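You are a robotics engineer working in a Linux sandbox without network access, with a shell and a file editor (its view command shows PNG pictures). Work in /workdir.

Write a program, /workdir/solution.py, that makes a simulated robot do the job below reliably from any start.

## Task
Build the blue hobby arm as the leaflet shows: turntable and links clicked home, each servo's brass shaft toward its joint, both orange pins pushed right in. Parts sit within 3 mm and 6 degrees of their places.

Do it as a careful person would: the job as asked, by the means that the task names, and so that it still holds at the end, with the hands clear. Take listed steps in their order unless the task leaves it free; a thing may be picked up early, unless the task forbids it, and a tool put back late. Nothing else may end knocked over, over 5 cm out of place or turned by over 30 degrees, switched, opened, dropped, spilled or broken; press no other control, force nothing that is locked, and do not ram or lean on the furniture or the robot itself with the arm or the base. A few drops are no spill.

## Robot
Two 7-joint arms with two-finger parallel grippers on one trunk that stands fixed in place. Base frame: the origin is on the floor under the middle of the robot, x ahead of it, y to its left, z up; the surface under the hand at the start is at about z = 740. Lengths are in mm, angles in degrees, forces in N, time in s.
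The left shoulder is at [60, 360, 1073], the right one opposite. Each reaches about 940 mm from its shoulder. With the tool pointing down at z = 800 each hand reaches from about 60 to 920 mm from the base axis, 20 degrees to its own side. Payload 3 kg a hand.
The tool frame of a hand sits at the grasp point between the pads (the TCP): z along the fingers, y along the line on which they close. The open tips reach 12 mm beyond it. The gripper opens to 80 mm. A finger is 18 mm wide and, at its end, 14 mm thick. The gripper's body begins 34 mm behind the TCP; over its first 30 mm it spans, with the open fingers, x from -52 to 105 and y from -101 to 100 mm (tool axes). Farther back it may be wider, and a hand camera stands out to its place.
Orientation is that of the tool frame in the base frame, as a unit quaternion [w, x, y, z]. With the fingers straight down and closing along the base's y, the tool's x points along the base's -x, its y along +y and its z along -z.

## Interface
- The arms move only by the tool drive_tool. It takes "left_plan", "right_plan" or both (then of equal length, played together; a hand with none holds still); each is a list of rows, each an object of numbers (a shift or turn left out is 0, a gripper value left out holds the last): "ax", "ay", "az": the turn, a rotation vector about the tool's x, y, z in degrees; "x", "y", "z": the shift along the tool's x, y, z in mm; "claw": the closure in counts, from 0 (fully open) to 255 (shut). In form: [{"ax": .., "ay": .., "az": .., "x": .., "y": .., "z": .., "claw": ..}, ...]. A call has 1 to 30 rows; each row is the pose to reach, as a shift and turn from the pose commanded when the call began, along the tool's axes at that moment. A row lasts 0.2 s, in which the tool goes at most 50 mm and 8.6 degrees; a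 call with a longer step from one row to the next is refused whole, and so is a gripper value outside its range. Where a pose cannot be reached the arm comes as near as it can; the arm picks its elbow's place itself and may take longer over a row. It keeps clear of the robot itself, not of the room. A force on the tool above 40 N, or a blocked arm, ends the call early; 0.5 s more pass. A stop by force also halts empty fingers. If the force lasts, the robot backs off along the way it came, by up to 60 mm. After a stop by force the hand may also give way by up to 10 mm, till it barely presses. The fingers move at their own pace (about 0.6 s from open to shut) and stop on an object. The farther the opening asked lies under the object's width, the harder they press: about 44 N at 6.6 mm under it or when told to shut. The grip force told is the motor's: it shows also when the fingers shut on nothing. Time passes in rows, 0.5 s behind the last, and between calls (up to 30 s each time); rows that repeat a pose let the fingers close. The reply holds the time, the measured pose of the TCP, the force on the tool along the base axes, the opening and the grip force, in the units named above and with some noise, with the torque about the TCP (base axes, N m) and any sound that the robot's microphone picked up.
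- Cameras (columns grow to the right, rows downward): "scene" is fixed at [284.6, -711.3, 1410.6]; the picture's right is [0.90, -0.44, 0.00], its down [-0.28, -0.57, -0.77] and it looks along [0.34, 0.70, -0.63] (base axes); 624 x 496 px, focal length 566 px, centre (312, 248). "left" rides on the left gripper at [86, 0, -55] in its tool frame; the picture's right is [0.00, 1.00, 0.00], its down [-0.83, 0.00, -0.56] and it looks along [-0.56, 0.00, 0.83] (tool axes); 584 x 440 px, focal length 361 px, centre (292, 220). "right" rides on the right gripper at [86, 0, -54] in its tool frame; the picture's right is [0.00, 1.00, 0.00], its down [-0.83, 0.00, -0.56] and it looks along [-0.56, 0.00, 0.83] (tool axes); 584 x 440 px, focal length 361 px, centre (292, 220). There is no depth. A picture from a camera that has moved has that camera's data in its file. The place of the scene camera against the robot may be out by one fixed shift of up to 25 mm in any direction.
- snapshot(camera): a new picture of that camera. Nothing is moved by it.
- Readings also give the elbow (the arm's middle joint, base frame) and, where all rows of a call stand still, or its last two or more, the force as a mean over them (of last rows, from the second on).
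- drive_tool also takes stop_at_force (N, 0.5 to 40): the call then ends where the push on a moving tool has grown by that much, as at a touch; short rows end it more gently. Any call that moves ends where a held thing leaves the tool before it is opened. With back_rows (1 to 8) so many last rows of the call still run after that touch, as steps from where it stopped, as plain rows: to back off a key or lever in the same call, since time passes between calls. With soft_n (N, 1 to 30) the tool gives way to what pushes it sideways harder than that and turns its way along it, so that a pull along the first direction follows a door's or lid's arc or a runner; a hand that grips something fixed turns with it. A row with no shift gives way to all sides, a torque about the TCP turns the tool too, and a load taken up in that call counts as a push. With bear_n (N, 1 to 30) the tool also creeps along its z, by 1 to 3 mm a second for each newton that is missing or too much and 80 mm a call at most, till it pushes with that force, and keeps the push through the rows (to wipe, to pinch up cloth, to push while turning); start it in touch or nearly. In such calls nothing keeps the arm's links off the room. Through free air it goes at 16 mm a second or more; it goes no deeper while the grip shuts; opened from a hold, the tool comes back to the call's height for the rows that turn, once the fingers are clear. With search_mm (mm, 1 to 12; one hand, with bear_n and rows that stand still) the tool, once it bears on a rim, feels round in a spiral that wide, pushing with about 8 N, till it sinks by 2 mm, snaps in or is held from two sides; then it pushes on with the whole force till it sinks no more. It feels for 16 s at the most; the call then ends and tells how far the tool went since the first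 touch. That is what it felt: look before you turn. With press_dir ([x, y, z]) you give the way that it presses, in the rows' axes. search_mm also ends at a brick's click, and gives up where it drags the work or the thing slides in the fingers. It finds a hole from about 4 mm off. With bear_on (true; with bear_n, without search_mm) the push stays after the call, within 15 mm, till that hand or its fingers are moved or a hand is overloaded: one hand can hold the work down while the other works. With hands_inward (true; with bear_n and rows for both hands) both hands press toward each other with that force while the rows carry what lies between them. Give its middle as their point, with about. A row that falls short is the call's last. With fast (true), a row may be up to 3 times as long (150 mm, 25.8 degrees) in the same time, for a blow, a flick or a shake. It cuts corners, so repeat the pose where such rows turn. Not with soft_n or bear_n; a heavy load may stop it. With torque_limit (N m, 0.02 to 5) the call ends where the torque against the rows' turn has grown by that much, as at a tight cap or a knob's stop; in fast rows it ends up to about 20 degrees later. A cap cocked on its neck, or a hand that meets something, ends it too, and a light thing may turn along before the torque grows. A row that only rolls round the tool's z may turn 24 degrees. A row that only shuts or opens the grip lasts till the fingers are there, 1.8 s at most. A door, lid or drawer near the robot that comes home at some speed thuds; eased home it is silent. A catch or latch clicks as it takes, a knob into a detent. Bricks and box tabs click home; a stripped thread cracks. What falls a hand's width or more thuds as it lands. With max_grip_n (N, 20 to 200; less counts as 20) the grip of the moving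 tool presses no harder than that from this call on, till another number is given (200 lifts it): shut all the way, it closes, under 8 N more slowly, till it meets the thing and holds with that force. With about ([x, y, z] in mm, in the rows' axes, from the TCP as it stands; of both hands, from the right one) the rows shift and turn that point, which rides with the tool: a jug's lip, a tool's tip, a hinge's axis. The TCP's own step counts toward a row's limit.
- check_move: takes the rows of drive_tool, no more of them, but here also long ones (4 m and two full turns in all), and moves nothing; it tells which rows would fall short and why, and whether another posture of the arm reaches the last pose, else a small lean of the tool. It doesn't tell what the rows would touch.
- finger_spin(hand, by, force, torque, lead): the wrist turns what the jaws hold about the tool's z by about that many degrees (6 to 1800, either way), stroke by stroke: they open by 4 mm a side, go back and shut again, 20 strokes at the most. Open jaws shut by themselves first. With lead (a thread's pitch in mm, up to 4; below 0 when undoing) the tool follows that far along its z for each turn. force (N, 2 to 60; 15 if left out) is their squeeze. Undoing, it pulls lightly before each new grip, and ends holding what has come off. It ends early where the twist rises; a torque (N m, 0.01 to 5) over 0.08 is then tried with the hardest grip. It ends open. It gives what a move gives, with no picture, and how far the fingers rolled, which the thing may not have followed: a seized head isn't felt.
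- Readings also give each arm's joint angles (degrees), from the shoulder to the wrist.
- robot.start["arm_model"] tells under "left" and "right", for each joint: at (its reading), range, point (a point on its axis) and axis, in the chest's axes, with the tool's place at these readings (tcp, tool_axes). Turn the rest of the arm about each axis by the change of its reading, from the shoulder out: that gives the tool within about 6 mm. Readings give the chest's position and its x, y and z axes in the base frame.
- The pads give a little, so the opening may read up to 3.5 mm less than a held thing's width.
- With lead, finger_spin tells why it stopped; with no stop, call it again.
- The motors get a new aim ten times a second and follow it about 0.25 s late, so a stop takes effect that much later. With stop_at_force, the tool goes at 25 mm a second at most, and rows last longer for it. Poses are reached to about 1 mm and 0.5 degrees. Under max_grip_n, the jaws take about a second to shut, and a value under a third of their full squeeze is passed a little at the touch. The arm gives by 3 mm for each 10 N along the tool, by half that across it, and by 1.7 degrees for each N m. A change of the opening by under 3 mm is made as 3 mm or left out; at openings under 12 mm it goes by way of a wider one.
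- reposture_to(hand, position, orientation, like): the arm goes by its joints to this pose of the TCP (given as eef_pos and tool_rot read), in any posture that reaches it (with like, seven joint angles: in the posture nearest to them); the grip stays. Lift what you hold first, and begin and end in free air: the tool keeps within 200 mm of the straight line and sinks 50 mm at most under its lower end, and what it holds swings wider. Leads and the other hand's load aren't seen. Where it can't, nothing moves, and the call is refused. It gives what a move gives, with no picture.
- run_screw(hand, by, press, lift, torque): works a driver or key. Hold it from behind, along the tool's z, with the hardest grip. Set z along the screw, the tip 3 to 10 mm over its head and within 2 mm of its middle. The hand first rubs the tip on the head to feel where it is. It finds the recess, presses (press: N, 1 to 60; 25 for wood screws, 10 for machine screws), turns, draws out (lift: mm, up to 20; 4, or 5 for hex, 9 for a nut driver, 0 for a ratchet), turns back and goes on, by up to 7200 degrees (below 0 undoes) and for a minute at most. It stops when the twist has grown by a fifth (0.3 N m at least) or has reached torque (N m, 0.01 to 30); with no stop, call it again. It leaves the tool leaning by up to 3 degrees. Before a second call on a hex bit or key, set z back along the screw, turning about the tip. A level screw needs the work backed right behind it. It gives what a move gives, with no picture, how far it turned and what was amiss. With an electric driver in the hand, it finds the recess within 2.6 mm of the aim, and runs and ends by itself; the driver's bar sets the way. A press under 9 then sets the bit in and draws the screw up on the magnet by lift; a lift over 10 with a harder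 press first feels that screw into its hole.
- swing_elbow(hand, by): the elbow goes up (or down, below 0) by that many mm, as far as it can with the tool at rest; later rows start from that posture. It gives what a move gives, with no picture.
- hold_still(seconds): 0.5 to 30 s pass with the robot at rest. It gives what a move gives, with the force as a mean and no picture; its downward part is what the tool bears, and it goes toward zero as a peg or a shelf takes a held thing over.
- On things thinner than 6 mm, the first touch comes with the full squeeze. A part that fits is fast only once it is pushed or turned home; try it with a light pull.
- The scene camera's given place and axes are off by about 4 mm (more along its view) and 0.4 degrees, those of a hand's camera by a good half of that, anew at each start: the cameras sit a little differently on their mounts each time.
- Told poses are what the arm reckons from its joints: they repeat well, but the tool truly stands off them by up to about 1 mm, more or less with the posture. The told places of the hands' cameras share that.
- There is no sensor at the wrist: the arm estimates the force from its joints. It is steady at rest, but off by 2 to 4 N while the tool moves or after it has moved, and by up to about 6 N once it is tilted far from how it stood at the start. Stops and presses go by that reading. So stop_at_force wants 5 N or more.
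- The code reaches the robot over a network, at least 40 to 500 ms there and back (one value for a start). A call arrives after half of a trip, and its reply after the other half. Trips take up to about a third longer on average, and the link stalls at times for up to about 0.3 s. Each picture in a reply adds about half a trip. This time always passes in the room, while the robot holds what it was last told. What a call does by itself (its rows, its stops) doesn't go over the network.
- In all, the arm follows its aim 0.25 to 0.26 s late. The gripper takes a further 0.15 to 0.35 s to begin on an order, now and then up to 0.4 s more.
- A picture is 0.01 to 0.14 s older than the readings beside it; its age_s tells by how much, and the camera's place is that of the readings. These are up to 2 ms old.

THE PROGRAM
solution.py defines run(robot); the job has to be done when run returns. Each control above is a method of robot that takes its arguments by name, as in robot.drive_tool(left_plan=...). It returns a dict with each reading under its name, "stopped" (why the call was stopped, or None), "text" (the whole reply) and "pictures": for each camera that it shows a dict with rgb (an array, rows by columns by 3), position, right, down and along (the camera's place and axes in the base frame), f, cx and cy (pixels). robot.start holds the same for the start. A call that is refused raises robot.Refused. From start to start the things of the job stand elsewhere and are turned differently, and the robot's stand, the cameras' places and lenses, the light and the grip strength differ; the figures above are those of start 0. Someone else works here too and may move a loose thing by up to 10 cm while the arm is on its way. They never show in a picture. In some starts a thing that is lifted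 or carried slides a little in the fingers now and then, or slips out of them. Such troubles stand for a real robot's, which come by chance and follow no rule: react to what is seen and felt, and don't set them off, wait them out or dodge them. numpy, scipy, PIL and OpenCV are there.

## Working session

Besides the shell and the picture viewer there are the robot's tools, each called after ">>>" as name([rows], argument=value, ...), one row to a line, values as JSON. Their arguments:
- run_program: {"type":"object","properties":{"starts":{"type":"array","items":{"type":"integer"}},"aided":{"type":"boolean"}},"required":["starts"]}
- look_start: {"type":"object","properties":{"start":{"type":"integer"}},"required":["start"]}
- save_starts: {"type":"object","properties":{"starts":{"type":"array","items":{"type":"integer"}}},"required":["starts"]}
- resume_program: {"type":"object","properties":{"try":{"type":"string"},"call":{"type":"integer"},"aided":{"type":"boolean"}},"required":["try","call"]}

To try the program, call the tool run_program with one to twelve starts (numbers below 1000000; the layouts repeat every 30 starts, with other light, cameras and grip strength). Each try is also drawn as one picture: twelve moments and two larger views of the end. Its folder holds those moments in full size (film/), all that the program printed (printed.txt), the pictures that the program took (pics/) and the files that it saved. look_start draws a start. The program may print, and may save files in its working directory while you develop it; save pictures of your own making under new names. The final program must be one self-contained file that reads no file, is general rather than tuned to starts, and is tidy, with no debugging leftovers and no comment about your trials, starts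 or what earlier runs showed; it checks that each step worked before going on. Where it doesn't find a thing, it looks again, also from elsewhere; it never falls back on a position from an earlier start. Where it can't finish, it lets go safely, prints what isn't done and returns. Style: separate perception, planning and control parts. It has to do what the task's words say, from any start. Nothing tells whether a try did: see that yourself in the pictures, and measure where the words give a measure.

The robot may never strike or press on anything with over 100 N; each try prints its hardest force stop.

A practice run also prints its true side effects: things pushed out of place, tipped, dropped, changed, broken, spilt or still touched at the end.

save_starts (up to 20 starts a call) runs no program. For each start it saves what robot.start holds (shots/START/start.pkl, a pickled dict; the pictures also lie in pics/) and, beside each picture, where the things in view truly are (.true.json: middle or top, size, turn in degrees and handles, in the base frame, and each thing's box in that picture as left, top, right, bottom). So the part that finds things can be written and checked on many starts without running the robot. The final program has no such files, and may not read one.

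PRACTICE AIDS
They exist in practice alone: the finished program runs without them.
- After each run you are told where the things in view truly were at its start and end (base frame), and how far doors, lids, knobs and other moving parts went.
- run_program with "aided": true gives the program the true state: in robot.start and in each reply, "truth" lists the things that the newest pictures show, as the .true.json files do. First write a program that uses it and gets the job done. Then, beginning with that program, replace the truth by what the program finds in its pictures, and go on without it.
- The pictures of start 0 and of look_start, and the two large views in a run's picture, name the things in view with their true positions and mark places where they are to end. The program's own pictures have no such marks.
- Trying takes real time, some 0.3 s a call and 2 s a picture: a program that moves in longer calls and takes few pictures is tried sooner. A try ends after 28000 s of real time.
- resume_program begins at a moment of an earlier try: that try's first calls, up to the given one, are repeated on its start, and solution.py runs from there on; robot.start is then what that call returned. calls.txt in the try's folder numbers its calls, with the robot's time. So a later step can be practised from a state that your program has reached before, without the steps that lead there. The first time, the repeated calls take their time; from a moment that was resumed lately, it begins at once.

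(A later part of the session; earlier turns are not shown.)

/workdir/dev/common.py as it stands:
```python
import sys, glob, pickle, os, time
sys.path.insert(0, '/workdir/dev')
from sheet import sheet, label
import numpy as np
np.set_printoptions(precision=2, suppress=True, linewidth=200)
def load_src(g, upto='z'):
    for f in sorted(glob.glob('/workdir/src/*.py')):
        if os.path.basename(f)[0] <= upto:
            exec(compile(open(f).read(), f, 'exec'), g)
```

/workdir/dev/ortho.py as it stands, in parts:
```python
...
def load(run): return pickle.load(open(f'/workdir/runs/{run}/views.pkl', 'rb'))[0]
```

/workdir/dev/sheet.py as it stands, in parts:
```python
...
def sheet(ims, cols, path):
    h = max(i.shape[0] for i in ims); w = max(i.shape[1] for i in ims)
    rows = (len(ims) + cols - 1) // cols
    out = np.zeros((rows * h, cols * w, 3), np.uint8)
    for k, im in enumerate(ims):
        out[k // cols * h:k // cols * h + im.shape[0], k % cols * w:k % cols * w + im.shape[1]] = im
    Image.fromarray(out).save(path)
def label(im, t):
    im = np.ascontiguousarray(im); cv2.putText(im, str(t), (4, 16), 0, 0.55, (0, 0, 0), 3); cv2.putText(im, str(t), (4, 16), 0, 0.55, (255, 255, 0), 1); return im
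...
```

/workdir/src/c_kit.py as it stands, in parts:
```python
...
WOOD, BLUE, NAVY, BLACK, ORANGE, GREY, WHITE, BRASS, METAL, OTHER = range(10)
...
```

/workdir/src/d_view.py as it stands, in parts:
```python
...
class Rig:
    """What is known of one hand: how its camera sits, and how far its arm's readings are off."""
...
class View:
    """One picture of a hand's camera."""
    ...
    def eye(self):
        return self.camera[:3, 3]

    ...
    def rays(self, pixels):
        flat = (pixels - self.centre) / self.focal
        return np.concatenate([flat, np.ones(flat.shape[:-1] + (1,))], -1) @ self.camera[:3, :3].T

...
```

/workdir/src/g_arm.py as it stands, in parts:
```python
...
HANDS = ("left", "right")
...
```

>>> run_program(starts=[0,3,6,9,12,15,19,20,25,29], aided=true)

```text
start 0: the program ran to its end; ended at 102 s after 53 calls; force stops 0; side effects: none; picture: runs/011_start0/film.png
truly, at the start (base frame, mm): base motor middle [529.0, 177.0, 755.0], turned 86.0 degrees; ring bearing middle [530.0, 70.0, 745.0], turned 128.0 degrees; large servo middle [766.0, 105.0, 760.0], turned 129.0 degrees; small servo middle [578.0, -11.0, 752.0], turned 29.0 degrees; gripper palm middle [880.0, -288.0, 756.0], turned 68.0 degrees; gripper finger middle [718.0, -246.0, 749.0], turned -8.0 degrees; gripper finger middle [532.0, -346.0, 749.0], turned -23.0 degrees; joint pin middle [690.0, -179.0, 748.0], turned -117.0 degrees; joint pin middle [682.0, -69.0, 748.0], turned -94.0 degrees; turntable middle [683.0, 135.0, 766.0], turned -100.0 degrees; upper arm link middle [750.0, -1.0, 759.0], turned 88.0 degrees; forearm link middle [798.0, -144.0, 753.0], turned -155.0 degrees; finger stand middle [615.0, -255.0, 747.0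], turned -90.0 degrees; target cup middle [595.0, -410.0, 762.0], turned 90.0 degrees; screw pack middle [605.0, 445.0, 748.0], turned -98.0 degrees; target cup middle [705.0, -410.0, 762.0], turned 90.0 degrees
truly, at the end (base frame, mm): base motor middle [529.0, 177.0, 755.0], turned 86.0 degrees; ring bearing middle [530.0, 70.0, 745.0], turned 128.0 degrees; large servo middle [766.0, 105.0, 760.0], turned 129.0 degrees; small servo middle [578.0, -11.0, 752.0], turned 29.0 degrees; gripper palm middle [880.0, -288.0, 756.0], turned 68.0 degrees; gripper finger middle [718.0, -246.0, 749.0], turned -8.0 degrees; gripper finger middle [532.0, -346.0, 749.0], turned -23.0 degrees; joint pin middle [690.0, -179.0, 748.0], turned -117.0 degrees; joint pin middle [682.0, -69.0, 748.0], turned -94.0 degrees; turntable middle [683.0, 135.0, 766.0], turned -100.0 degrees; upper arm link middle [750.0, -1.0, 759.0], turned 88.0 degrees; forearm link middle [798.0, -144.0, 753.0], turned -155.0 degrees
truly, parts that move: white spares box inner wall turns from 90 (shut) to 0 (open) degrees: -0 at the start, -0 to -0 on the way, -0 at the end; white spares box wall top turns from 90 (shut) to 0 (open) degrees: -0 at the start, -0 to -0 on the way, -0 at the end; white spares box right front ear turns from 90 (shut) to 0 (open) degrees: -0 at the start, -0 to -0 on the way, -0 at the end; white spares box right side turns from 90 (shut) to 0 (open) degrees: -0 at the start, -0 to -0 on the way, -0 at the end; white spares box front wall turns from 90 (shut) to 0 (open) degrees: -0 at the start, -0 to -0 on the way, -0 at the end

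start 3: the program ran to its end; ended at 89 s after 53 calls; force stops 0; side effects: none; picture: runs/011_start3/film.png
truly, at the start (base frame, mm): base motor middle [577.0, 148.0, 755.0], turned 171.0 degrees; ring bearing middle [550.0, 263.0, 745.0], turned -86.0 degrees; large servo middle [778.0, 236.0, 760.0], turned 23.0 degrees; small servo middle [574.0, -34.0, 752.0], turned -89.0 degrees; gripper palm middle [831.0, -296.0, 756.0], turned 18.0 degrees; gripper finger middle [409.0, -88.0, 749.0], turned 145.0 degrees; gripper finger middle [717.0, -223.0, 749.0], turned 26.0 degrees; joint pin middle [549.0, 48.0, 748.0], turned -84.0 degrees; joint pin middle [648.0, -12.0, 748.0], turned -105.0 degrees; turntable middle [679.0, 252.0, 766.0], turned 68.0 degrees; upper arm link middle [748.0, 74.0, 759.0], turned -133.0 degrees; forearm link middle [702.0, -109.0, 748.0], turned 91.0 degrees; finger stand middle [615.0, -205.0, 747.0], turned -90.0 degrees; target cup middle [595.0, -360.0, 762.0], turned 90.0 degrees; target cup middle [705.0, -360.0, 762.0], turned 90.0 degrees; target cup middle [595.0, -440.0, 762.0], turned 90.0 degrees
truly, at the end (base frame, mm): base motor middle [577.0, 148.0, 755.0], turned 171.0 degrees; ring bearing middle [550.0, 263.0, 745.0], turned -86.0 degrees; large servo middle [778.0, 236.0, 760.0], turned 23.0 degrees; small servo middle [574.0, -34.0, 752.0], turned -89.0 degrees; gripper palm middle [831.0, -296.0, 756.0], turned 18.0 degrees; gripper finger middle [409.0, -88.0, 749.0], turned 145.0 degrees; gripper finger middle [717.0, -223.0, 749.0], turned 26.0 degrees; joint pin middle [549.0, 48.0, 748.0], turned -84.0 degrees; joint pin middle [648.0, -12.0, 748.0], turned -105.0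 degrees; turntable middle [679.0, 252.0, 766.0], turned 68.0 degrees; upper arm link middle [748.0, 74.0, 759.0], turned -133.0 degrees; forearm link middle [702.0, -109.0, 748.0], turned 91.0 degrees
truly, parts that move: white spares box inner wall turns from 90 (shut) to 0 (open) degrees: -0 at the start, -0 to -0 on the way, -0 at the end

start 6: the program ran to its end; ended at 98 s after 52 calls; force stops 0; side effects: none; picture: runs/011_start6/film.png
truly, at the start (base frame, mm): base motor middle [623.0, -169.0, 755.0], turned -110.0 degrees; ring bearing middle [481.0, -32.0, 745.0], turned 39.0 degrees; large servo middle [760.0, 252.0, 760.0], turned -145.0 degrees; small servo middle [583.0, 50.0, 752.0], turned -126.0 degrees; gripper palm middle [717.0, 170.0, 756.0], turned 1.0 degrees; gripper finger middle [681.0, -53.0, 749.0], turned -146.0 degrees; gripper finger middle [611.0, -277.0, 752.0], turned -165.0 degrees; joint pin middle [512.0, 50.0, 748.0], turned -105.0 degrees; joint pin middle [705.0, -125.0, 748.0], turned -110.0 degrees; turntable middle [557.0, 241.0, 766.0], turned -180.0 degrees; upper arm link middle [845.0, 65.0, 759.0], turned -98.0 degrees; forearm link middle [785.0, -102.0, 764.0], turned -90.0 degrees; target cup middle [595.0, -360.0, 762.0], turned 90.0 degrees; target cup middle [595.0, -440.0, 762.0], turned 90.0 degrees; finger stand middle [668.0, -251.0, 747.0], turned -82.0 degrees; target cup middle [705.0, -360.0, 762.0], turned 90.0 degrees
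truly, at the end (base frame, mm): base motor middle [623.0, -169.0, 755.0], turned -110.0 degrees; ring bearing middle [481.0, -32.0, 745.0], turned 39.0 degrees; large servo middle [760.0, 252.0, 760.0], turned -145.0 degrees; small servo middle [583.0, 50.0, 752.0], turned -126.0 degrees; gripper palm middle [717.0, 170.0, 756.0], turned 1.0 degrees; gripper finger middle [681.0, -53.0, 749.0], turned -146.0 degrees; gripper finger middle [611.0, -277.0, 752.0], turned -165.0 degrees; joint pin middle [512.0, 50.0, 748.0], turned -105.0 degrees; joint pin middle [705.0, -125.0, 748.0], turned -110.0 degrees; turntable middle [557.0, 241.0, 766.0], turned -180.0 degrees; upper arm link middle [845.0, 65.0, 759.0], turned -98.0 degrees; forearm link middle [785.0, -102.0, 764.0], turned -90.0 degrees; white spares box inner wall middle [511.0, 710.0, 741.0], turned to -0.0 degrees (shut 90.0, open 0.0)
truly, parts that move: white spares box inner wall turns from 90 (shut) to 0 (open) degrees: -0 at the start, -0 to -0 on the way, -0 at the end; white spares box right front ear turns from 90 (shut) to 0 (open) degrees: -0 at the start, -0 to -0 on the way, -0 at the end; white spares box right side turns from 90 (shut) to 0 (open) degrees: -0 at the start, -0 to -0 on the way, -0 at the end; white spares box right back ear turns from 90 (shut) to 0 (open) degrees: 0 at the start, 0 to 0 on the way, 0 at the end

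start 9: the program ran to its end; ended at 93 s after 53 calls; force stops 0; side effects: none; picture: runs/011_start9/film.png
truly, at the start (base frame, mm): base motor middle [653.0, -148.0, 755.0], turned -25.0 degrees; ring bearing middle [562.0, 135.0, 745.0], turned 154.0 degrees; large servo middle [759.0, 102.0, 760.0], turned 74.0 degrees; small servo middle [497.0, -19.0, 752.0], turned -158.0 degrees; gripper palm middle [746.0, -432.0, 756.0], turned 159.0 degrees; gripper finger middle [604.0, -242.0, 749.0], turned 177.0 degrees; gripper finger middle [645.0, -353.0, 749.0], turned -178.0 degrees; joint pin middle [448.0, -125.0, 748.0], turned -100.0 degrees; joint pin middle [429.0, -176.0, 748.0], turned -113.0 degrees; turntable middle [672.0, 111.0, 766.0], turned -102.0 degrees; upper arm link middle [718.0, -17.0, 759.0], turned 52.0 degrees; forearm link middle [759.0, -146.0, 752.0], turned 133.0 degrees; screw pack middle [555.0, 395.0, 748.0], turned -98.0 degrees; finger stand middle [565.0, -305.0, 747.0], turned -90.0 degrees; grease tin middle [675.0, 400.0, 748.0], turned -80.0 degrees; target cup middle [545.0, -460.0, 762.0], turned 90.0 degrees
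truly, at the end (base frame, mm): base motor middle [653.0, -148.0, 755.0], turned -25.0 degrees; ring bearing middle [562.0, 135.0, 745.0], turned 154.0 degrees; large servo middle [759.0, 102.0, 760.0], turned 74.0 degrees; small servo middle [497.0, -19.0, 752.0], turned -158.0 degrees; gripper palm middle [746.0, -432.0, 756.0], turned 159.0 degrees; gripper finger middle [604.0, -242.0, 749.0], turned 177.0 degrees; gripper finger middle [645.0, -353.0, 749.0], turned -178.0 degrees; joint pin middle [448.0, -125.0, 748.0], turned -100.0 degrees; joint pin middle [429.0, -176.0, 748.0], turned -113.0 degrees; turntable middle [672.0, 111.0, 766.0], turned -102.0 degrees; upper arm link middle [718.0, -17.0, 759.0], turned 52.0 degrees; forearm link middle [759.0, -146.0, 752.0], turned 133.0 degrees; white spares box inner wall middle [461.0, 610.0, 741.0], turned to -0.0 degrees (shut 90.0, open 0.0); white spares box wall top middle [490.0, 610.0, 741.0], turned to -0.0 degrees (shut 90.0, open 0.0); target cup middle [545.0, -540.0, 762.0], turned 90.0 degrees; white spares box front wall middle [519.0, 610.0, 741.0], turned to -0.0 degrees (shut 90.0, open 0.0)
truly, parts that move: white spares box inner wall turns from 90 (shut) to 0 (open) degrees: -0 at the start, -0 to -0 on the way, -0 at the end; white spares box right side turns from 90 (shut) to 0 (open) degrees: -0 at the start, -0 to -0 on the way, -0 at the end; white spares box right back ear turns from 90 (shut) to 0 (open) degrees: 0 at the start, 0 to 0 on the way, 0 at the end; white spares box right lid wing turns from 90 (shut) to 0 (open) degrees: 0 at the start, 0 to 0 on the way, 0 at the end; white spares box wall top turns from 90 (shut) to 0 (open) degrees: -0 at the start, -0 to -0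 on the way, -0 at the end; white spares box front wall turns from 90 (shut) to 0 (open) degrees: -0 at the start, -0 to -0 on the way, -0 at the end

start 12: the program ran to its end; ended at 94 s after 52 calls; force stops 0; side effects: none; picture: runs/011_start12/film.png
truly, at the start (base frame, mm): base motor middle [564.0, 171.0, 755.0], turned 56.0 degrees; ring bearing middle [614.0, 104.0, 745.0], turned 84.0 degrees; large servo middle [722.0, 24.0, 760.0], turned 104.0 degrees; small servo middle [439.0, -4.0, 752.0], turned -114.0 degrees; gripper palm middle [626.0, -96.0, 756.0], turned -166.0 degrees; gripper finger middle [873.0, -369.0, 749.0], turned -68.0 degrees; gripper finger middle [532.0, -266.0, 749.0], turned -32.0 degrees; joint pin middle [548.0, -71.0, 748.0], turned -83.0 degrees; joint pin middle [551.0, -168.0, 748.0], turned -110.0 degrees; turntable middle [720.0, 106.0, 766.0], turned -107.0 degrees; upper arm link middle [850.0, -107.0, 767.0], turned -21.0 degrees; forearm link middle [807.0, -263.0, 752.0], turned -147.0 degrees; screw pack middle [605.0, 395.0, 748.0], turned -98.0 degrees; finger stand middle [615.0, -305.0, 747.0], turned -90.0 degrees; grease tin middle [725.0, 400.0, 748.0], turned -80.0 degrees; white spares box right front ear middle [569.0, 503.0, 741.0], turned to -0.0 degrees (shut 90.0, open 0.0)
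truly, at the end (base frame, mm): ring bearing middle [614.0, 104.0, 745.0], turned 84.0 degrees; large servo middle [722.0, 24.0, 760.0], turned 104.0 degrees; gripper palm middle [626.0, -96.0, 756.0], turned -166.0 degrees; gripper finger middle [873.0, -369.0, 749.0], turned -68.0 degrees; gripper finger middle [532.0, -266.0, 749.0], turned -32.0 degrees; joint pin middle [548.0, -71.0, 748.0], turned -83.0 degrees; joint pin middle [551.0, -168.0, 748.0], turned -110.0 degrees; turntable middle [720.0, 106.0, 766.0], turned -107.0 degrees; upper arm link middle [850.0, -107.0, 767.0], turned -21.0 degrees; forearm link middle [807.0, -263.0, 752.0], turned -147.0 degrees; white spares box inner wall middle [511.0, 610.0, 741.0], turned to -0.0 degrees (shut 90.0, open 0.0); white spares box wall top middle [540.0, 610.0, 741.0], turned to -0.0 degrees (shut 90.0, open 0.0)
truly, parts that move: white spares box right front ear turns from 90 (shut) to 0 (open) degrees: -0 at the start, -0 to -0 on the way, -0 at the end; white spares box inner wall turns from 90 (shut) to 0 (open) degrees: -0 at the start, -0 to -0 on the way, -0 at the end; white spares box wall top turns from 90 (shut) to 0 (open) degrees: -0 at the start, -0 to -0 on the way, -0 at the end; white spares box right side turns from 90 (shut) to 0 (open) degrees: -0 at the start, -0 to -0 on the way, -0 at the end; white spares box right back ear turns from 90 (shut) to 0 (open) degrees: 0 at the start, 0 to 0 on the way, 0 at the end

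start 15: the program ran to its end; ended at 95 s after 53 calls; force stops 0; side effects: none; picture: runs/011_start15/film.png
truly, at the start (base frame, mm): base motor middle [689.0, 67.0, 755.0], turned -112.0 degrees; ring bearing middle [450.0, 96.0, 745.0], turned 170.0 degrees; large servo middle [743.0, 160.0, 760.0], turned -51.0 degrees; small servo middle [600.0, -131.0, 752.0], turned -18.0 degrees; gripper palm middle [423.0, -82.0, 756.0], turned -25.0 degrees; gripper finger middle [617.0, 34.0, 746.0], turned 41.0 degrees; gripper finger middle [638.0, -244.0, 749.0], turned -115.0 degrees; joint pin middle [500.0, -143.0, 748.0], turned -116.0 degrees; joint pin middle [539.0, -202.0, 748.0], turned -107.0 degrees; turntable middle [558.0, 142.0, 766.0], turned 72.0 degrees; upper arm link middle [738.0, 0.0, 767.0], turned 106.0 degrees; forearm link middle [779.0, -267.0, 751.0], turned 90.0 degrees; grease tin middle [675.0, 400.0, 748.0], turned -80.0 degrees; screw pack middle [555.0, 395.0, 748.0], turned -98.0 degrees; finger stand middle [565.0, -305.0, 747.0], turned -90.0 degrees; target cup middle [545.0, -460.0, 762.0], turned 90.0 degrees
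truly, at the end (base frame, mm): base motor middle [689.0, 67.0, 755.0], turned -112.0 degrees; ring bearing middle [450.0, 96.0, 745.0], turned 170.0 degrees; large servo middle [743.0, 160.0, 760.0], turned -51.0 degrees; small servo middle [600.0, -131.0, 752.0], turned -18.0 degrees; gripper palm middle [423.0, -82.0, 756.0], turned -25.0 degrees; gripper finger middle [617.0, 34.0, 746.0], turned 41.0 degrees; gripper finger middle [638.0, -244.0, 749.0], turned -115.0 degrees; joint pin middle [539.0, -202.0, 748.0], turned -107.0 degrees; turntable middle [558.0, 142.0, 766.0], turned 72.0 degrees; upper arm link middle [738.0, 0.0, 767.0], turned 106.0 degrees; forearm link middle [779.0, -267.0, 751.0], turned 90.0 degrees; target cup middle [545.0, -540.0, 762.0], turned 90.0 degrees; target cup middle [545.0, -460.0, 762.0], turned 90.0 degrees
truly, parts that move: white spares box inner wall turns from 90 (shut) to 0 (open) degrees: -0 at the start, -0 to -0 on the way, -0 at the end; white spares box wall top turns from 90 (shut) to 0 (open) degrees: -0 at the start, -0 to -0 on the way, -0 at the end; white spares box front wall turns from 90 (shut) to 0 (open) degrees: -0 at the start, -0 to -0 on the way, -0 at the end; white spares box right front ear turns from 90 (shut) to 0 (open) degrees: -0 at the start, -0 to -0 on the way, -0 at the end; white spares box right side turns from 90 (shut) to 0 (open) degrees: -0 at the start, -0 to -0 on the way, -0 at the end

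start 19: the program ran to its end; ended at 111 s after 53 calls; force stops 0; side effects: none; picture: runs/011_start19/film.png
truly, at the start (base frame, mm): base motor middle [509.0, 56.0, 755.0], turned -120.0 degrees; ring bearing middle [410.0, 184.0, 745.0], turned -21.0 degrees; large servo middle [754.0, 279.0, 760.0], turned -70.0 degrees; small servo middle [519.0, 119.0, 752.0], turned -22.0 degrees; gripper palm middle [666.0, -230.0, 756.0], turned -171.0 degrees; gripper finger middle [389.0, -100.0, 749.0], turned -128.0 degrees; gripper finger middle [666.0, 129.0, 750.0], turned 107.0 degrees; joint pin middle [622.0, -60.0, 748.0], turned -110.0 degrees; joint pin middle [556.0, -3.0, 748.0], turned -85.0 degrees; turntable middle [542.0, 246.0, 766.0], turned 52.0 degrees; upper arm link middle [756.0, 147.0, 759.0], turned 29.0 degrees; forearm link middle [734.0, -53.0, 753.0], turned 163.0 degrees; screw pack middle [555.0, 545.0, 748.0], turned -98.0 degrees; finger stand middle [565.0, -155.0, 747.0], turned -90.0 degrees; grease tin middle [675.0, 550.0, 748.0], turned -80.0 degrees; white spares box right front ear middle [519.0, 653.0, 741.0], turned to -0.0 degrees (shut 90.0, open 0.0)
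truly, at the end (base frame, mm): base motor middle [509.0, 56.0, 755.0], turned -120.0 degrees; ring bearing middle [410.0, 184.0, 745.0], turned -21.0 degrees; large servo middle [754.0, 279.0, 760.0], turned -70.0 degrees; small servo middle [519.0, 119.0, 752.0], turned -22.0 degrees; gripper palm middle [666.0, -230.0, 756.0], turned -171.0 degrees; gripper finger middle [666.0, 129.0, 750.0], turned 107.0 degrees; joint pin middle [556.0, -3.0, 748.0], turned -85.0 degrees; turntable middle [542.0, 246.0, 766.0], turned 52.0 degrees; upper arm link middle [756.0, 147.0, 759.0], turned 29.0 degrees; forearm link middle [734.0, -53.0, 753.0], turned 163.0 degrees
truly, parts that move: white spares box right front ear turns from 90 (shut) to 0 (open) degrees: -0 at the start, -0 to -0 on the way, -0 at the end; white spares box inner wall turns from 90 (shut) to 0 (open) degrees: -0 at the start, -0 to -0 on the way, -0 at the end; white spares box right side turns from 90 (shut) to 0 (open) degrees: -0 at the start, -0 to -0 on the way, -0 at the end; white spares box right back ear turns from 90 (shut) to 0 (open) degrees: 0 at the start, 0 to 0 on the way, 0 at the end

start 20: the program ran to its end; ended at 91 s after 52 calls; force stops 0; side effects: none; picture: runs/011_start20/film.png
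truly, at the start (base frame, mm): base motor middle [708.0, -124.0, 755.0], turned 67.0 degrees; ring bearing middle [561.0, 25.0, 745.0], turned -84.0 degrees; large servo middle [740.0, 144.0, 760.0], turned 65.0 degrees; small servo middle [677.0, -57.0, 752.0], turned -79.0 degrees; gripper palm middle [866.0, -306.0, 759.0], turned 162.0 degrees; gripper finger middle [622.0, 73.0, 749.0], turned 103.0 degrees; gripper finger middle [632.0, -68.0, 749.0], turned -73.0 degrees; joint pin middle [570.0, -48.0, 748.0], turned -123.0 degrees; joint pin middle [570.0, -104.0, 748.0], turned -68.0 degrees; turntable middle [624.0, 218.0, 766.0], turned 30.0 degrees; upper arm link middle [870.0, -18.0, 759.0], turned 13.0 degrees; forearm link middle [850.0, -156.0, 753.0], turned 171.0 degrees; screw pack middle [655.0, 445.0, 748.0], turned -98.0 degrees; grease tin middle [775.0, 450.0, 748.0], turned -80.0 degrees; finger stand middle [665.0, -255.0, 747.0], turned -90.0 degrees; white spares box right front ear middle [619.0, 553.0, 741.0], turned to -0.0 degrees (shut 90.0, open 0.0)
truly, at the end (base frame, mm): base motor middle [708.0, -124.0, 755.0], turned 67.0 degrees; ring bearing middle [561.0, 25.0, 745.0], turned -84.0 degrees; large servo middle [740.0, 144.0, 760.0], turned 65.0 degrees; small servo middle [677.0, -57.0, 752.0], turned -79.0 degrees; gripper palm middle [866.0, -306.0, 759.0], turned 162.0 degrees; gripper finger middle [622.0, 73.0, 749.0], turned 103.0 degrees; gripper finger middle [632.0, -68.0, 749.0], turned -73.0 degrees; joint pin middle [570.0, -48.0, 748.0], turned -123.0 degrees; joint pin middle [570.0, -104.0, 748.0], turned -68.0 degrees; turntable middle [624.0, 218.0, 766.0], turned 30.0 degrees; upper arm link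 middle [870.0, -18.0, 759.0], turned 13.0 degrees; forearm link middle [850.0, -156.0, 753.0], turned 171.0 degrees
truly, parts that move: white spares box right front ear turns from 90 (shut) to 0 (open) degrees: -0 at the start, -0 to -0 on the way, -0 at the end; white spares box right side turns from 90 (shut) to 0 (open) degrees: -0 at the start, -0 to -0 on the way, -0 at the end; white spares box front wall turns from 90 (shut) to 0 (open) degrees: -0 at the start, -0 to -0 on the way, -0 at the end

start 25: the program ran to its end; ended at 89 s after 52 calls; force stops 0; side effects: none; picture: runs/011_start25/film.png
truly, at the start (base frame, mm): base motor middle [447.0, -136.0, 755.0], turned 140.0 degrees; ring bearing middle [483.0, 111.0, 745.0], turned 131.0 degrees; large servo middle [716.0, 46.0, 760.0], turned -57.0 degrees; small servo middle [510.0, 37.0, 752.0], turned -64.0 degrees; gripper palm middle [614.0, -132.0, 756.0], turned 140.0 degrees; gripper finger middle [493.0, -335.0, 749.0], turned -70.0 degrees; gripper finger middle [487.0, -22.0, 749.0], turned 63.0 degrees; joint pin middle [535.0, -113.0, 748.0], turned -103.0 degrees; joint pin middle [535.0, -192.0, 748.0], turned -93.0 degrees; turntable middle [646.0, 182.0, 766.0], turned -61.0 degrees; upper arm link middle [757.0, -50.0, 812.0], turned -87.0 degrees; forearm link middle [749.0, -182.0, 764.0], turned -87.0 degrees; finger stand middle [565.0, -255.0, 747.0], turned -90.0 degrees; target cup middle [545.0, -410.0, 762.0], turned 90.0 degrees; target cup middle [655.0, -410.0, 762.0], turned 90.0 degrees; screw pack middle [555.0, 445.0, 748.0], turned -98.0 degrees
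truly, at the end (base frame, mm): base motor middle [447.0, -136.0, 755.0], turned 140.0 degrees; ring bearing middle [483.0, 111.0, 745.0], turned 131.0 degrees; large servo middle [716.0, 46.0, 760.0], turned -57.0 degrees; small servo middle [510.0, 37.0, 752.0], turned -64.0 degrees; gripper palm middle [614.0, -132.0, 756.0], turned 140.0 degrees; gripper finger middle [493.0, -335.0, 749.0], turned -70.0 degrees; gripper finger middle [487.0, -22.0, 749.0], turned 63.0 degrees; joint pin middle [535.0, -113.0, 748.0], turned -103.0 degrees; joint pin middle [535.0, -192.0, 748.0], turned -93.0 degrees; turntable middle [646.0, 182.0, 766.0], turned -61.0 degrees; upper arm link middle [757.0, -50.0, 812.0], turned -87.0 degrees; forearm link middle [749.0, -182.0, 764.0], turned -87.0 degrees; white spares box inner wall middle [461.0, 660.0, 741.0], turned to -0.0 degrees (shut 90.0, open 0.0); white spares box wall top middle [490.0, 660.0, 741.0], turned to -0.0 degrees (shut 90.0, open 0.0); white spares box right front ear middle [519.0, 553.0, 741.0], turned to -0.0 degrees (shut 90.0, open 0.0); target cup middle [545.0, -490.0, 762.0], turned 90.0 degrees
truly, parts that move: white spares box inner wall turns from 90 (shut) to 0 (open) degrees: -0 at the start, -0 to -0 on the way, -0 at the end; white spares box right side turns from 90 (shut) to 0 (open) degrees: -0 at the start, -0 to -0 on the way, -0 at the end; white spares box wall top turns from 90 (shut) to 0 (open) degrees: -0 at the start, -0 to -0 on the way, -0 at the end; white spares box right front ear turns from 90 (shut) to 0 (open) degrees: -0 at the start, -0 to -0 on the way, -0 at the end

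start 29: the program ran to its end; ended at 96 s after 53 calls; force stops 0; side effects: none; picture: runs/011_start29/film.png
truly, at the start (base frame, mm): base motor middle [436.0, 48.0, 755.0], turned 37.0 degrees; ring bearing middle [441.0, -199.0, 745.0], turned -46.0 degrees; large servo middle [753.0, -4.0, 760.0], turned 44.0 degrees; small servo middle [522.0, -123.0, 752.0], turned -76.0 degrees; gripper palm middle [618.0, -429.0, 756.0], turned 112.0 degrees; gripper finger middle [331.0, -179.0, 749.0], turned -147.0 degrees; gripper finger middle [625.0, -263.0, 749.0], turned -66.0 degrees; joint pin middle [499.0, -80.0, 748.0], turned -118.0 degrees; joint pin middle [544.0, -180.0, 748.0], turned -96.0 degrees; turntable middle [647.0, 34.0, 766.0], turned 91.0 degrees; upper arm link middle [679.0, -75.0, 759.0], turned 102.0 degrees; forearm link middle [734.0, -148.0, 753.0], turned 153.0 degrees; finger stand middle [565.0, -355.0, 747.0], turned -90.0 degrees; target cup middle [545.0, -510.0, 762.0], turned 90.0 degrees; screw pack middle [555.0, 345.0, 748.0], turned -98.0 degrees; grease tin middle [675.0, 350.0, 748.0], turned -80.0 degrees
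truly, at the end (base frame, mm): base motor middle [436.0, 48.0, 755.0], turned 37.0 degrees; ring bearing middle [441.0, -199.0, 745.0], turned -46.0 degrees; large servo middle [753.0, -4.0, 760.0], turned 44.0 degrees; small servo middle [522.0, -123.0, 752.0], turned -76.0 degrees; gripper palm middle [618.0, -429.0, 756.0], turned 112.0 degrees; gripper finger middle [331.0, -179.0, 749.0], turned -147.0 degrees; gripper finger middle [625.0, -263.0, 749.0], turned -66.0 degrees; joint pin middle [499.0, -80.0, 748.0], turned -118.0 degrees; joint pin middle [544.0, -180.0, 748.0], turned -96.0 degrees; turntable middle [647.0, 34.0, 766.0], turned 91.0 degrees; upper arm link middle [679.0, -75.0, 759.0], turned 102.0 degrees; forearm link middle [734.0, -148.0, 753.0], turned 153.0 degrees; white spares box inner wall middle [461.0, 560.0, 741.0], turned to -0.0 degrees (shut 90.0, open 0.0); white spares box wall top middle [490.0, 560.0, 741.0], turned to -0.0 degrees (shut 90.0, open 0.0); target cup middle [545.0, -590.0, 762.0], turned 90.0 degrees; target cup middle [545.0, -510.0, 762.0], turned 90.0 degrees
truly, parts that move: white spares box inner wall turns from 90 (shut) to 0 (open) degrees: -0 at the start, -0 to -0 on the way, -0 at the end; white spares box wall top turns from 90 (shut) to 0 (open) degrees: -0 at the start, -0 to -0 on the way, -0 at the end; white spares box right front ear turns from 90 (shut) to 0 (open) degrees: -0 at the start, -0 to -0 on the way, -0 at the end; white spares box right side turns from 90 (shut) to 0 (open) degrees: -0 at the start, -0 to -0 on the way, -0 at the end; white spares box right back ear turns from 90 (shut) to 0 (open) degrees: 0 at the start, 0 to 0 on the way, 0 at the end
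```

```bash
cd /workdir/dev && cat > t8.py <<'E'
from common import *
load_src(globals())
ims=[]
for s in (0,3,6,9,12,15,19,20,25,29):
    d=pickle.load(open(f'../runs/011_start{s}/survey.pkl','rb'))
    out=[]
    for h in HANDS:
        rig=Rig(d['mounts'][h]); meds=[]; H=np.zeros((300,300))
        vs=[View(p,rig,80) for n,hh,p in d['views'] if hh==h]
        for v in vs:
            uv=np.stack(np.meshgrid(np.arange(0,584,4),np.arange(0,300,4)),-1).reshape(-1,2)
            r=v.rays(uv.astype(float)); P=v.eye+r*((740-v.eye[2])/r[:,2:]); k=(P[:,0]>350)&(P[:,0]<800)&(P[:,1]<150)&(P[:,1]>-350)
            meds.append(np.median(v.rgb[uv[k,1],uv[k,0]],0))
        meds=np.array(meds); w=np.median(meds,0); print(s,h,len(vs),w,meds.min(0),meds.max(0),np.log(meds[:,0]/meds[:,2]).std().round(3),np.log(meds[:,1]/meds[:,2]).std().round(3))
        for v in vs[-3:]:
            L=np.log(cv2.GaussianBlur(v.rgb.astype(np.float32),(0,0),0.8)+6)-np.log(w+6)
            a=L[...,0]-L[...,1]; b=L[...,2]-L[...,1]
            H+=np.histogram2d(a.ravel(),b.ravel(),300,[[-1.8,1.2],[-1.5,1.5]])[0]
        im=cv2.applyColorMap(np.clip(np.log1p(H)*32,0,255).astype(np.uint8),cv2.COLORMAP_INFERNO)[...,::-1].copy()
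        for t in range(0,300,50): im[t+30 if t+30<300 else 0,::4]=255; im[::4,t]=255
        ims.append(label(im,f'{s}{h}'))
sheet(ims,5,'../m.png')
E
python t8.py
```

```text
0 left 11 [188. 159. 127.] [138. 127. 113.] [211. 181. 143.] 0.064 0.045
0 right 11 [162. 137. 111.] [142. 121. 101.] [199. 171. 135.] 0.032 0.032
3 left 11 [145. 119.  96.] [110.  90.  75.] [178. 150. 117.] 0.054 0.043
3 right 11 [153. 131. 114.] [118. 105.  93.] [184. 160. 134.] 0.041 0.035
6 left 11 [154. 134. 109.] [127. 111. 102.] [189. 167. 138.] 0.046 0.047
6 right 11 [175. 151. 124.] [143. 120. 101.] [209. 183. 150.] 0.022 0.021
9 left 11 [175. 155. 128.] [147. 129. 110.] [186. 164. 133.] 0.045 0.041
9 right 11 [150. 130. 108.] [126. 106.  84.] [180. 156. 125.] 0.038 0.026
12 left 11 [184. 158. 133.] [161. 138. 114.] [197. 171. 142.] 0.026 0.026
12 right 11 [163. 141. 122.] [137. 118. 104.] [194. 173. 146.] 0.027 0.025
15 left 11 [141. 117.  98.] [118.  97.  81.] [165. 140. 111.] 0.036 0.037
15 right 11 [126. 101.  82.] [112.  90.  71.] [148. 122.  96.] 0.036 0.024
19 left 11 [129. 109.  87.] [94. 90. 72.] [159. 136. 105.] 0.084 0.05
19 right 11 [142. 125.  99.] [116.  99.  80.] [166.5 148.  119. ] 0.032 0.027
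20 left 11 [166. 138. 104.] [138. 111.  88.] [198. 165. 127.] 0.01 0.015
20 right 11 [161. 139. 108.] [129. 108.  86.] [180. 158. 125.] 0.018 0.016
25 left 11 [146. 124.  98.] [124. 104.  85.] [158. 138. 107.] 0.028 0.032
25 right 11 [141. 117.  95.] [121. 101.  84.] [156. 133. 107.] 0.037 0.032
29 left 11 [153. 131. 104.] [129. 109.  89.] [166. 145. 119.] 0.049 0.04
29 right 11 [146. 119.  94.] [125. 103.  83.] [178. 149. 112.] 0.027 0.025
```

View /workdir/m.png

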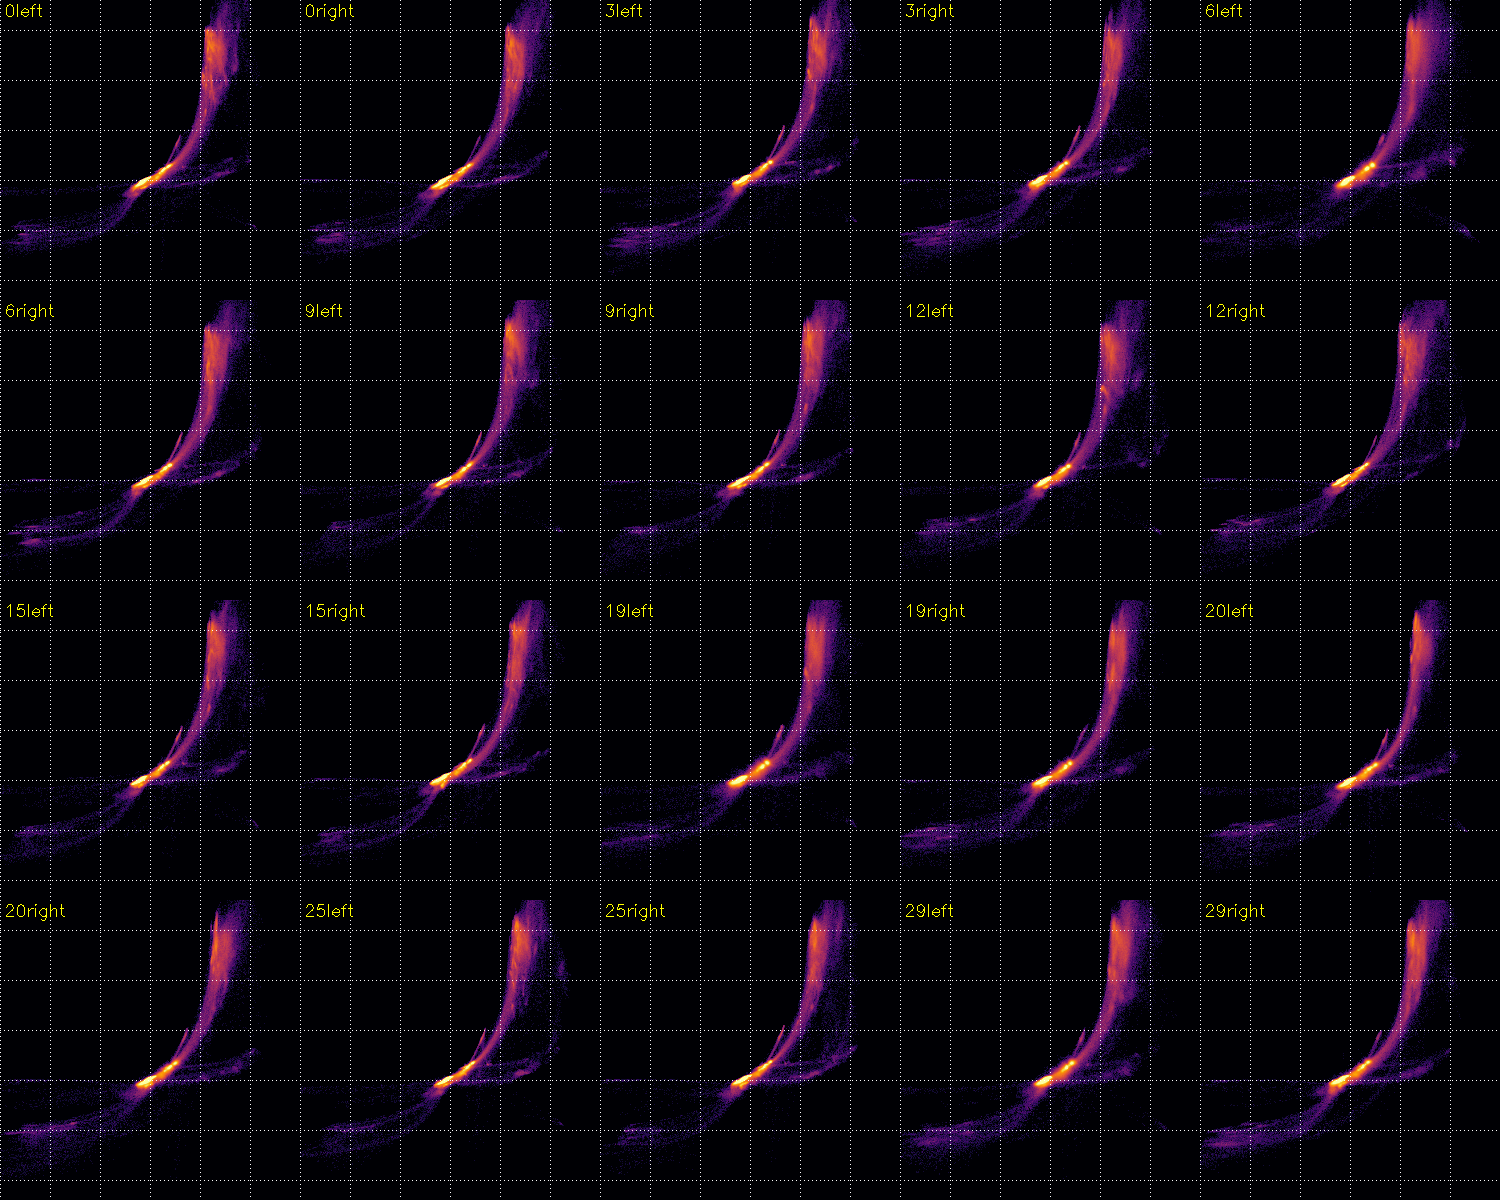

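```bash
cd /workdir/dev && cat > t9.py <<'E'
from common import *
load_src(globals())
PAL=np.array([(200,170,120),(0,120,255),(80,0,200),(0,0,0),(255,110,0),(120,120,120),(255,255,255),(255,255,0),(0,255,255),(255,0,255)],np.uint8)
def classes(rgb,wood):
    L=np.log(cv2.GaussianBlur(rgb.astype(np.float32),(0,0),0.8)+6)-np.log(wood+6).astype(np.float32)
    red,blue,level=L[...,0]-L[...,1],L[...,2]-L[...,1],L[...,1]
    warm=red-blue
    return np.select([(red<-0.38)&(blue>0.3),(blue>0.5)&(red<0.1),(red>0.2)&(red<0.9)&(blue<-0.3),(np.abs(red)>0.38)|(np.abs(blue)>0.5),level<-0.85,warm>-0.19,level>0.1],[BLUE,NAVY,ORANGE,OTHER,BLACK,WOOD,WHITE],GREY)
ims=[]
for s,ks in ((19,(1,3,12,20)),(15,(1,5,9,16)),(0,(1,4,13,19))):
    d=pickle.load(open(f'../runs/011_start{s}/survey.pkl','rb'))
    wood={}
    for h in HANDS:
        rig=Rig(d['mounts'][h]); px=np.vstack([p['rgb'][::4,::4].reshape(-1,3) for n,hh,p in d['views'] if hh==h and n=='survey']).astype(float)+1
        k=(px[:,0]>1.2*px[:,2])&(px[:,0]<1.4*px[:,1])&(px[:,0]>70)
        wood[h]=np.median(px[k],0); print(wood[h])
    for k in ks:
        n,h,p=d['views'][k]; ims+= [p['rgb'][::-1,::-1],PAL[classes(p['rgb'],wood[h])][::-1,::-1]]
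sheet([cv2.resize(i,None,fx=.8,fy=.8,interpolation=cv2.INTER_AREA) for i in ims],4,'../m.png')
E
python t9.py
```

```text
[152. 130.  95.]
[154. 136. 102.]
[148. 123.  94.]
[133. 109.  82.]
[199. 169. 127.]
[179. 152. 116.]
```

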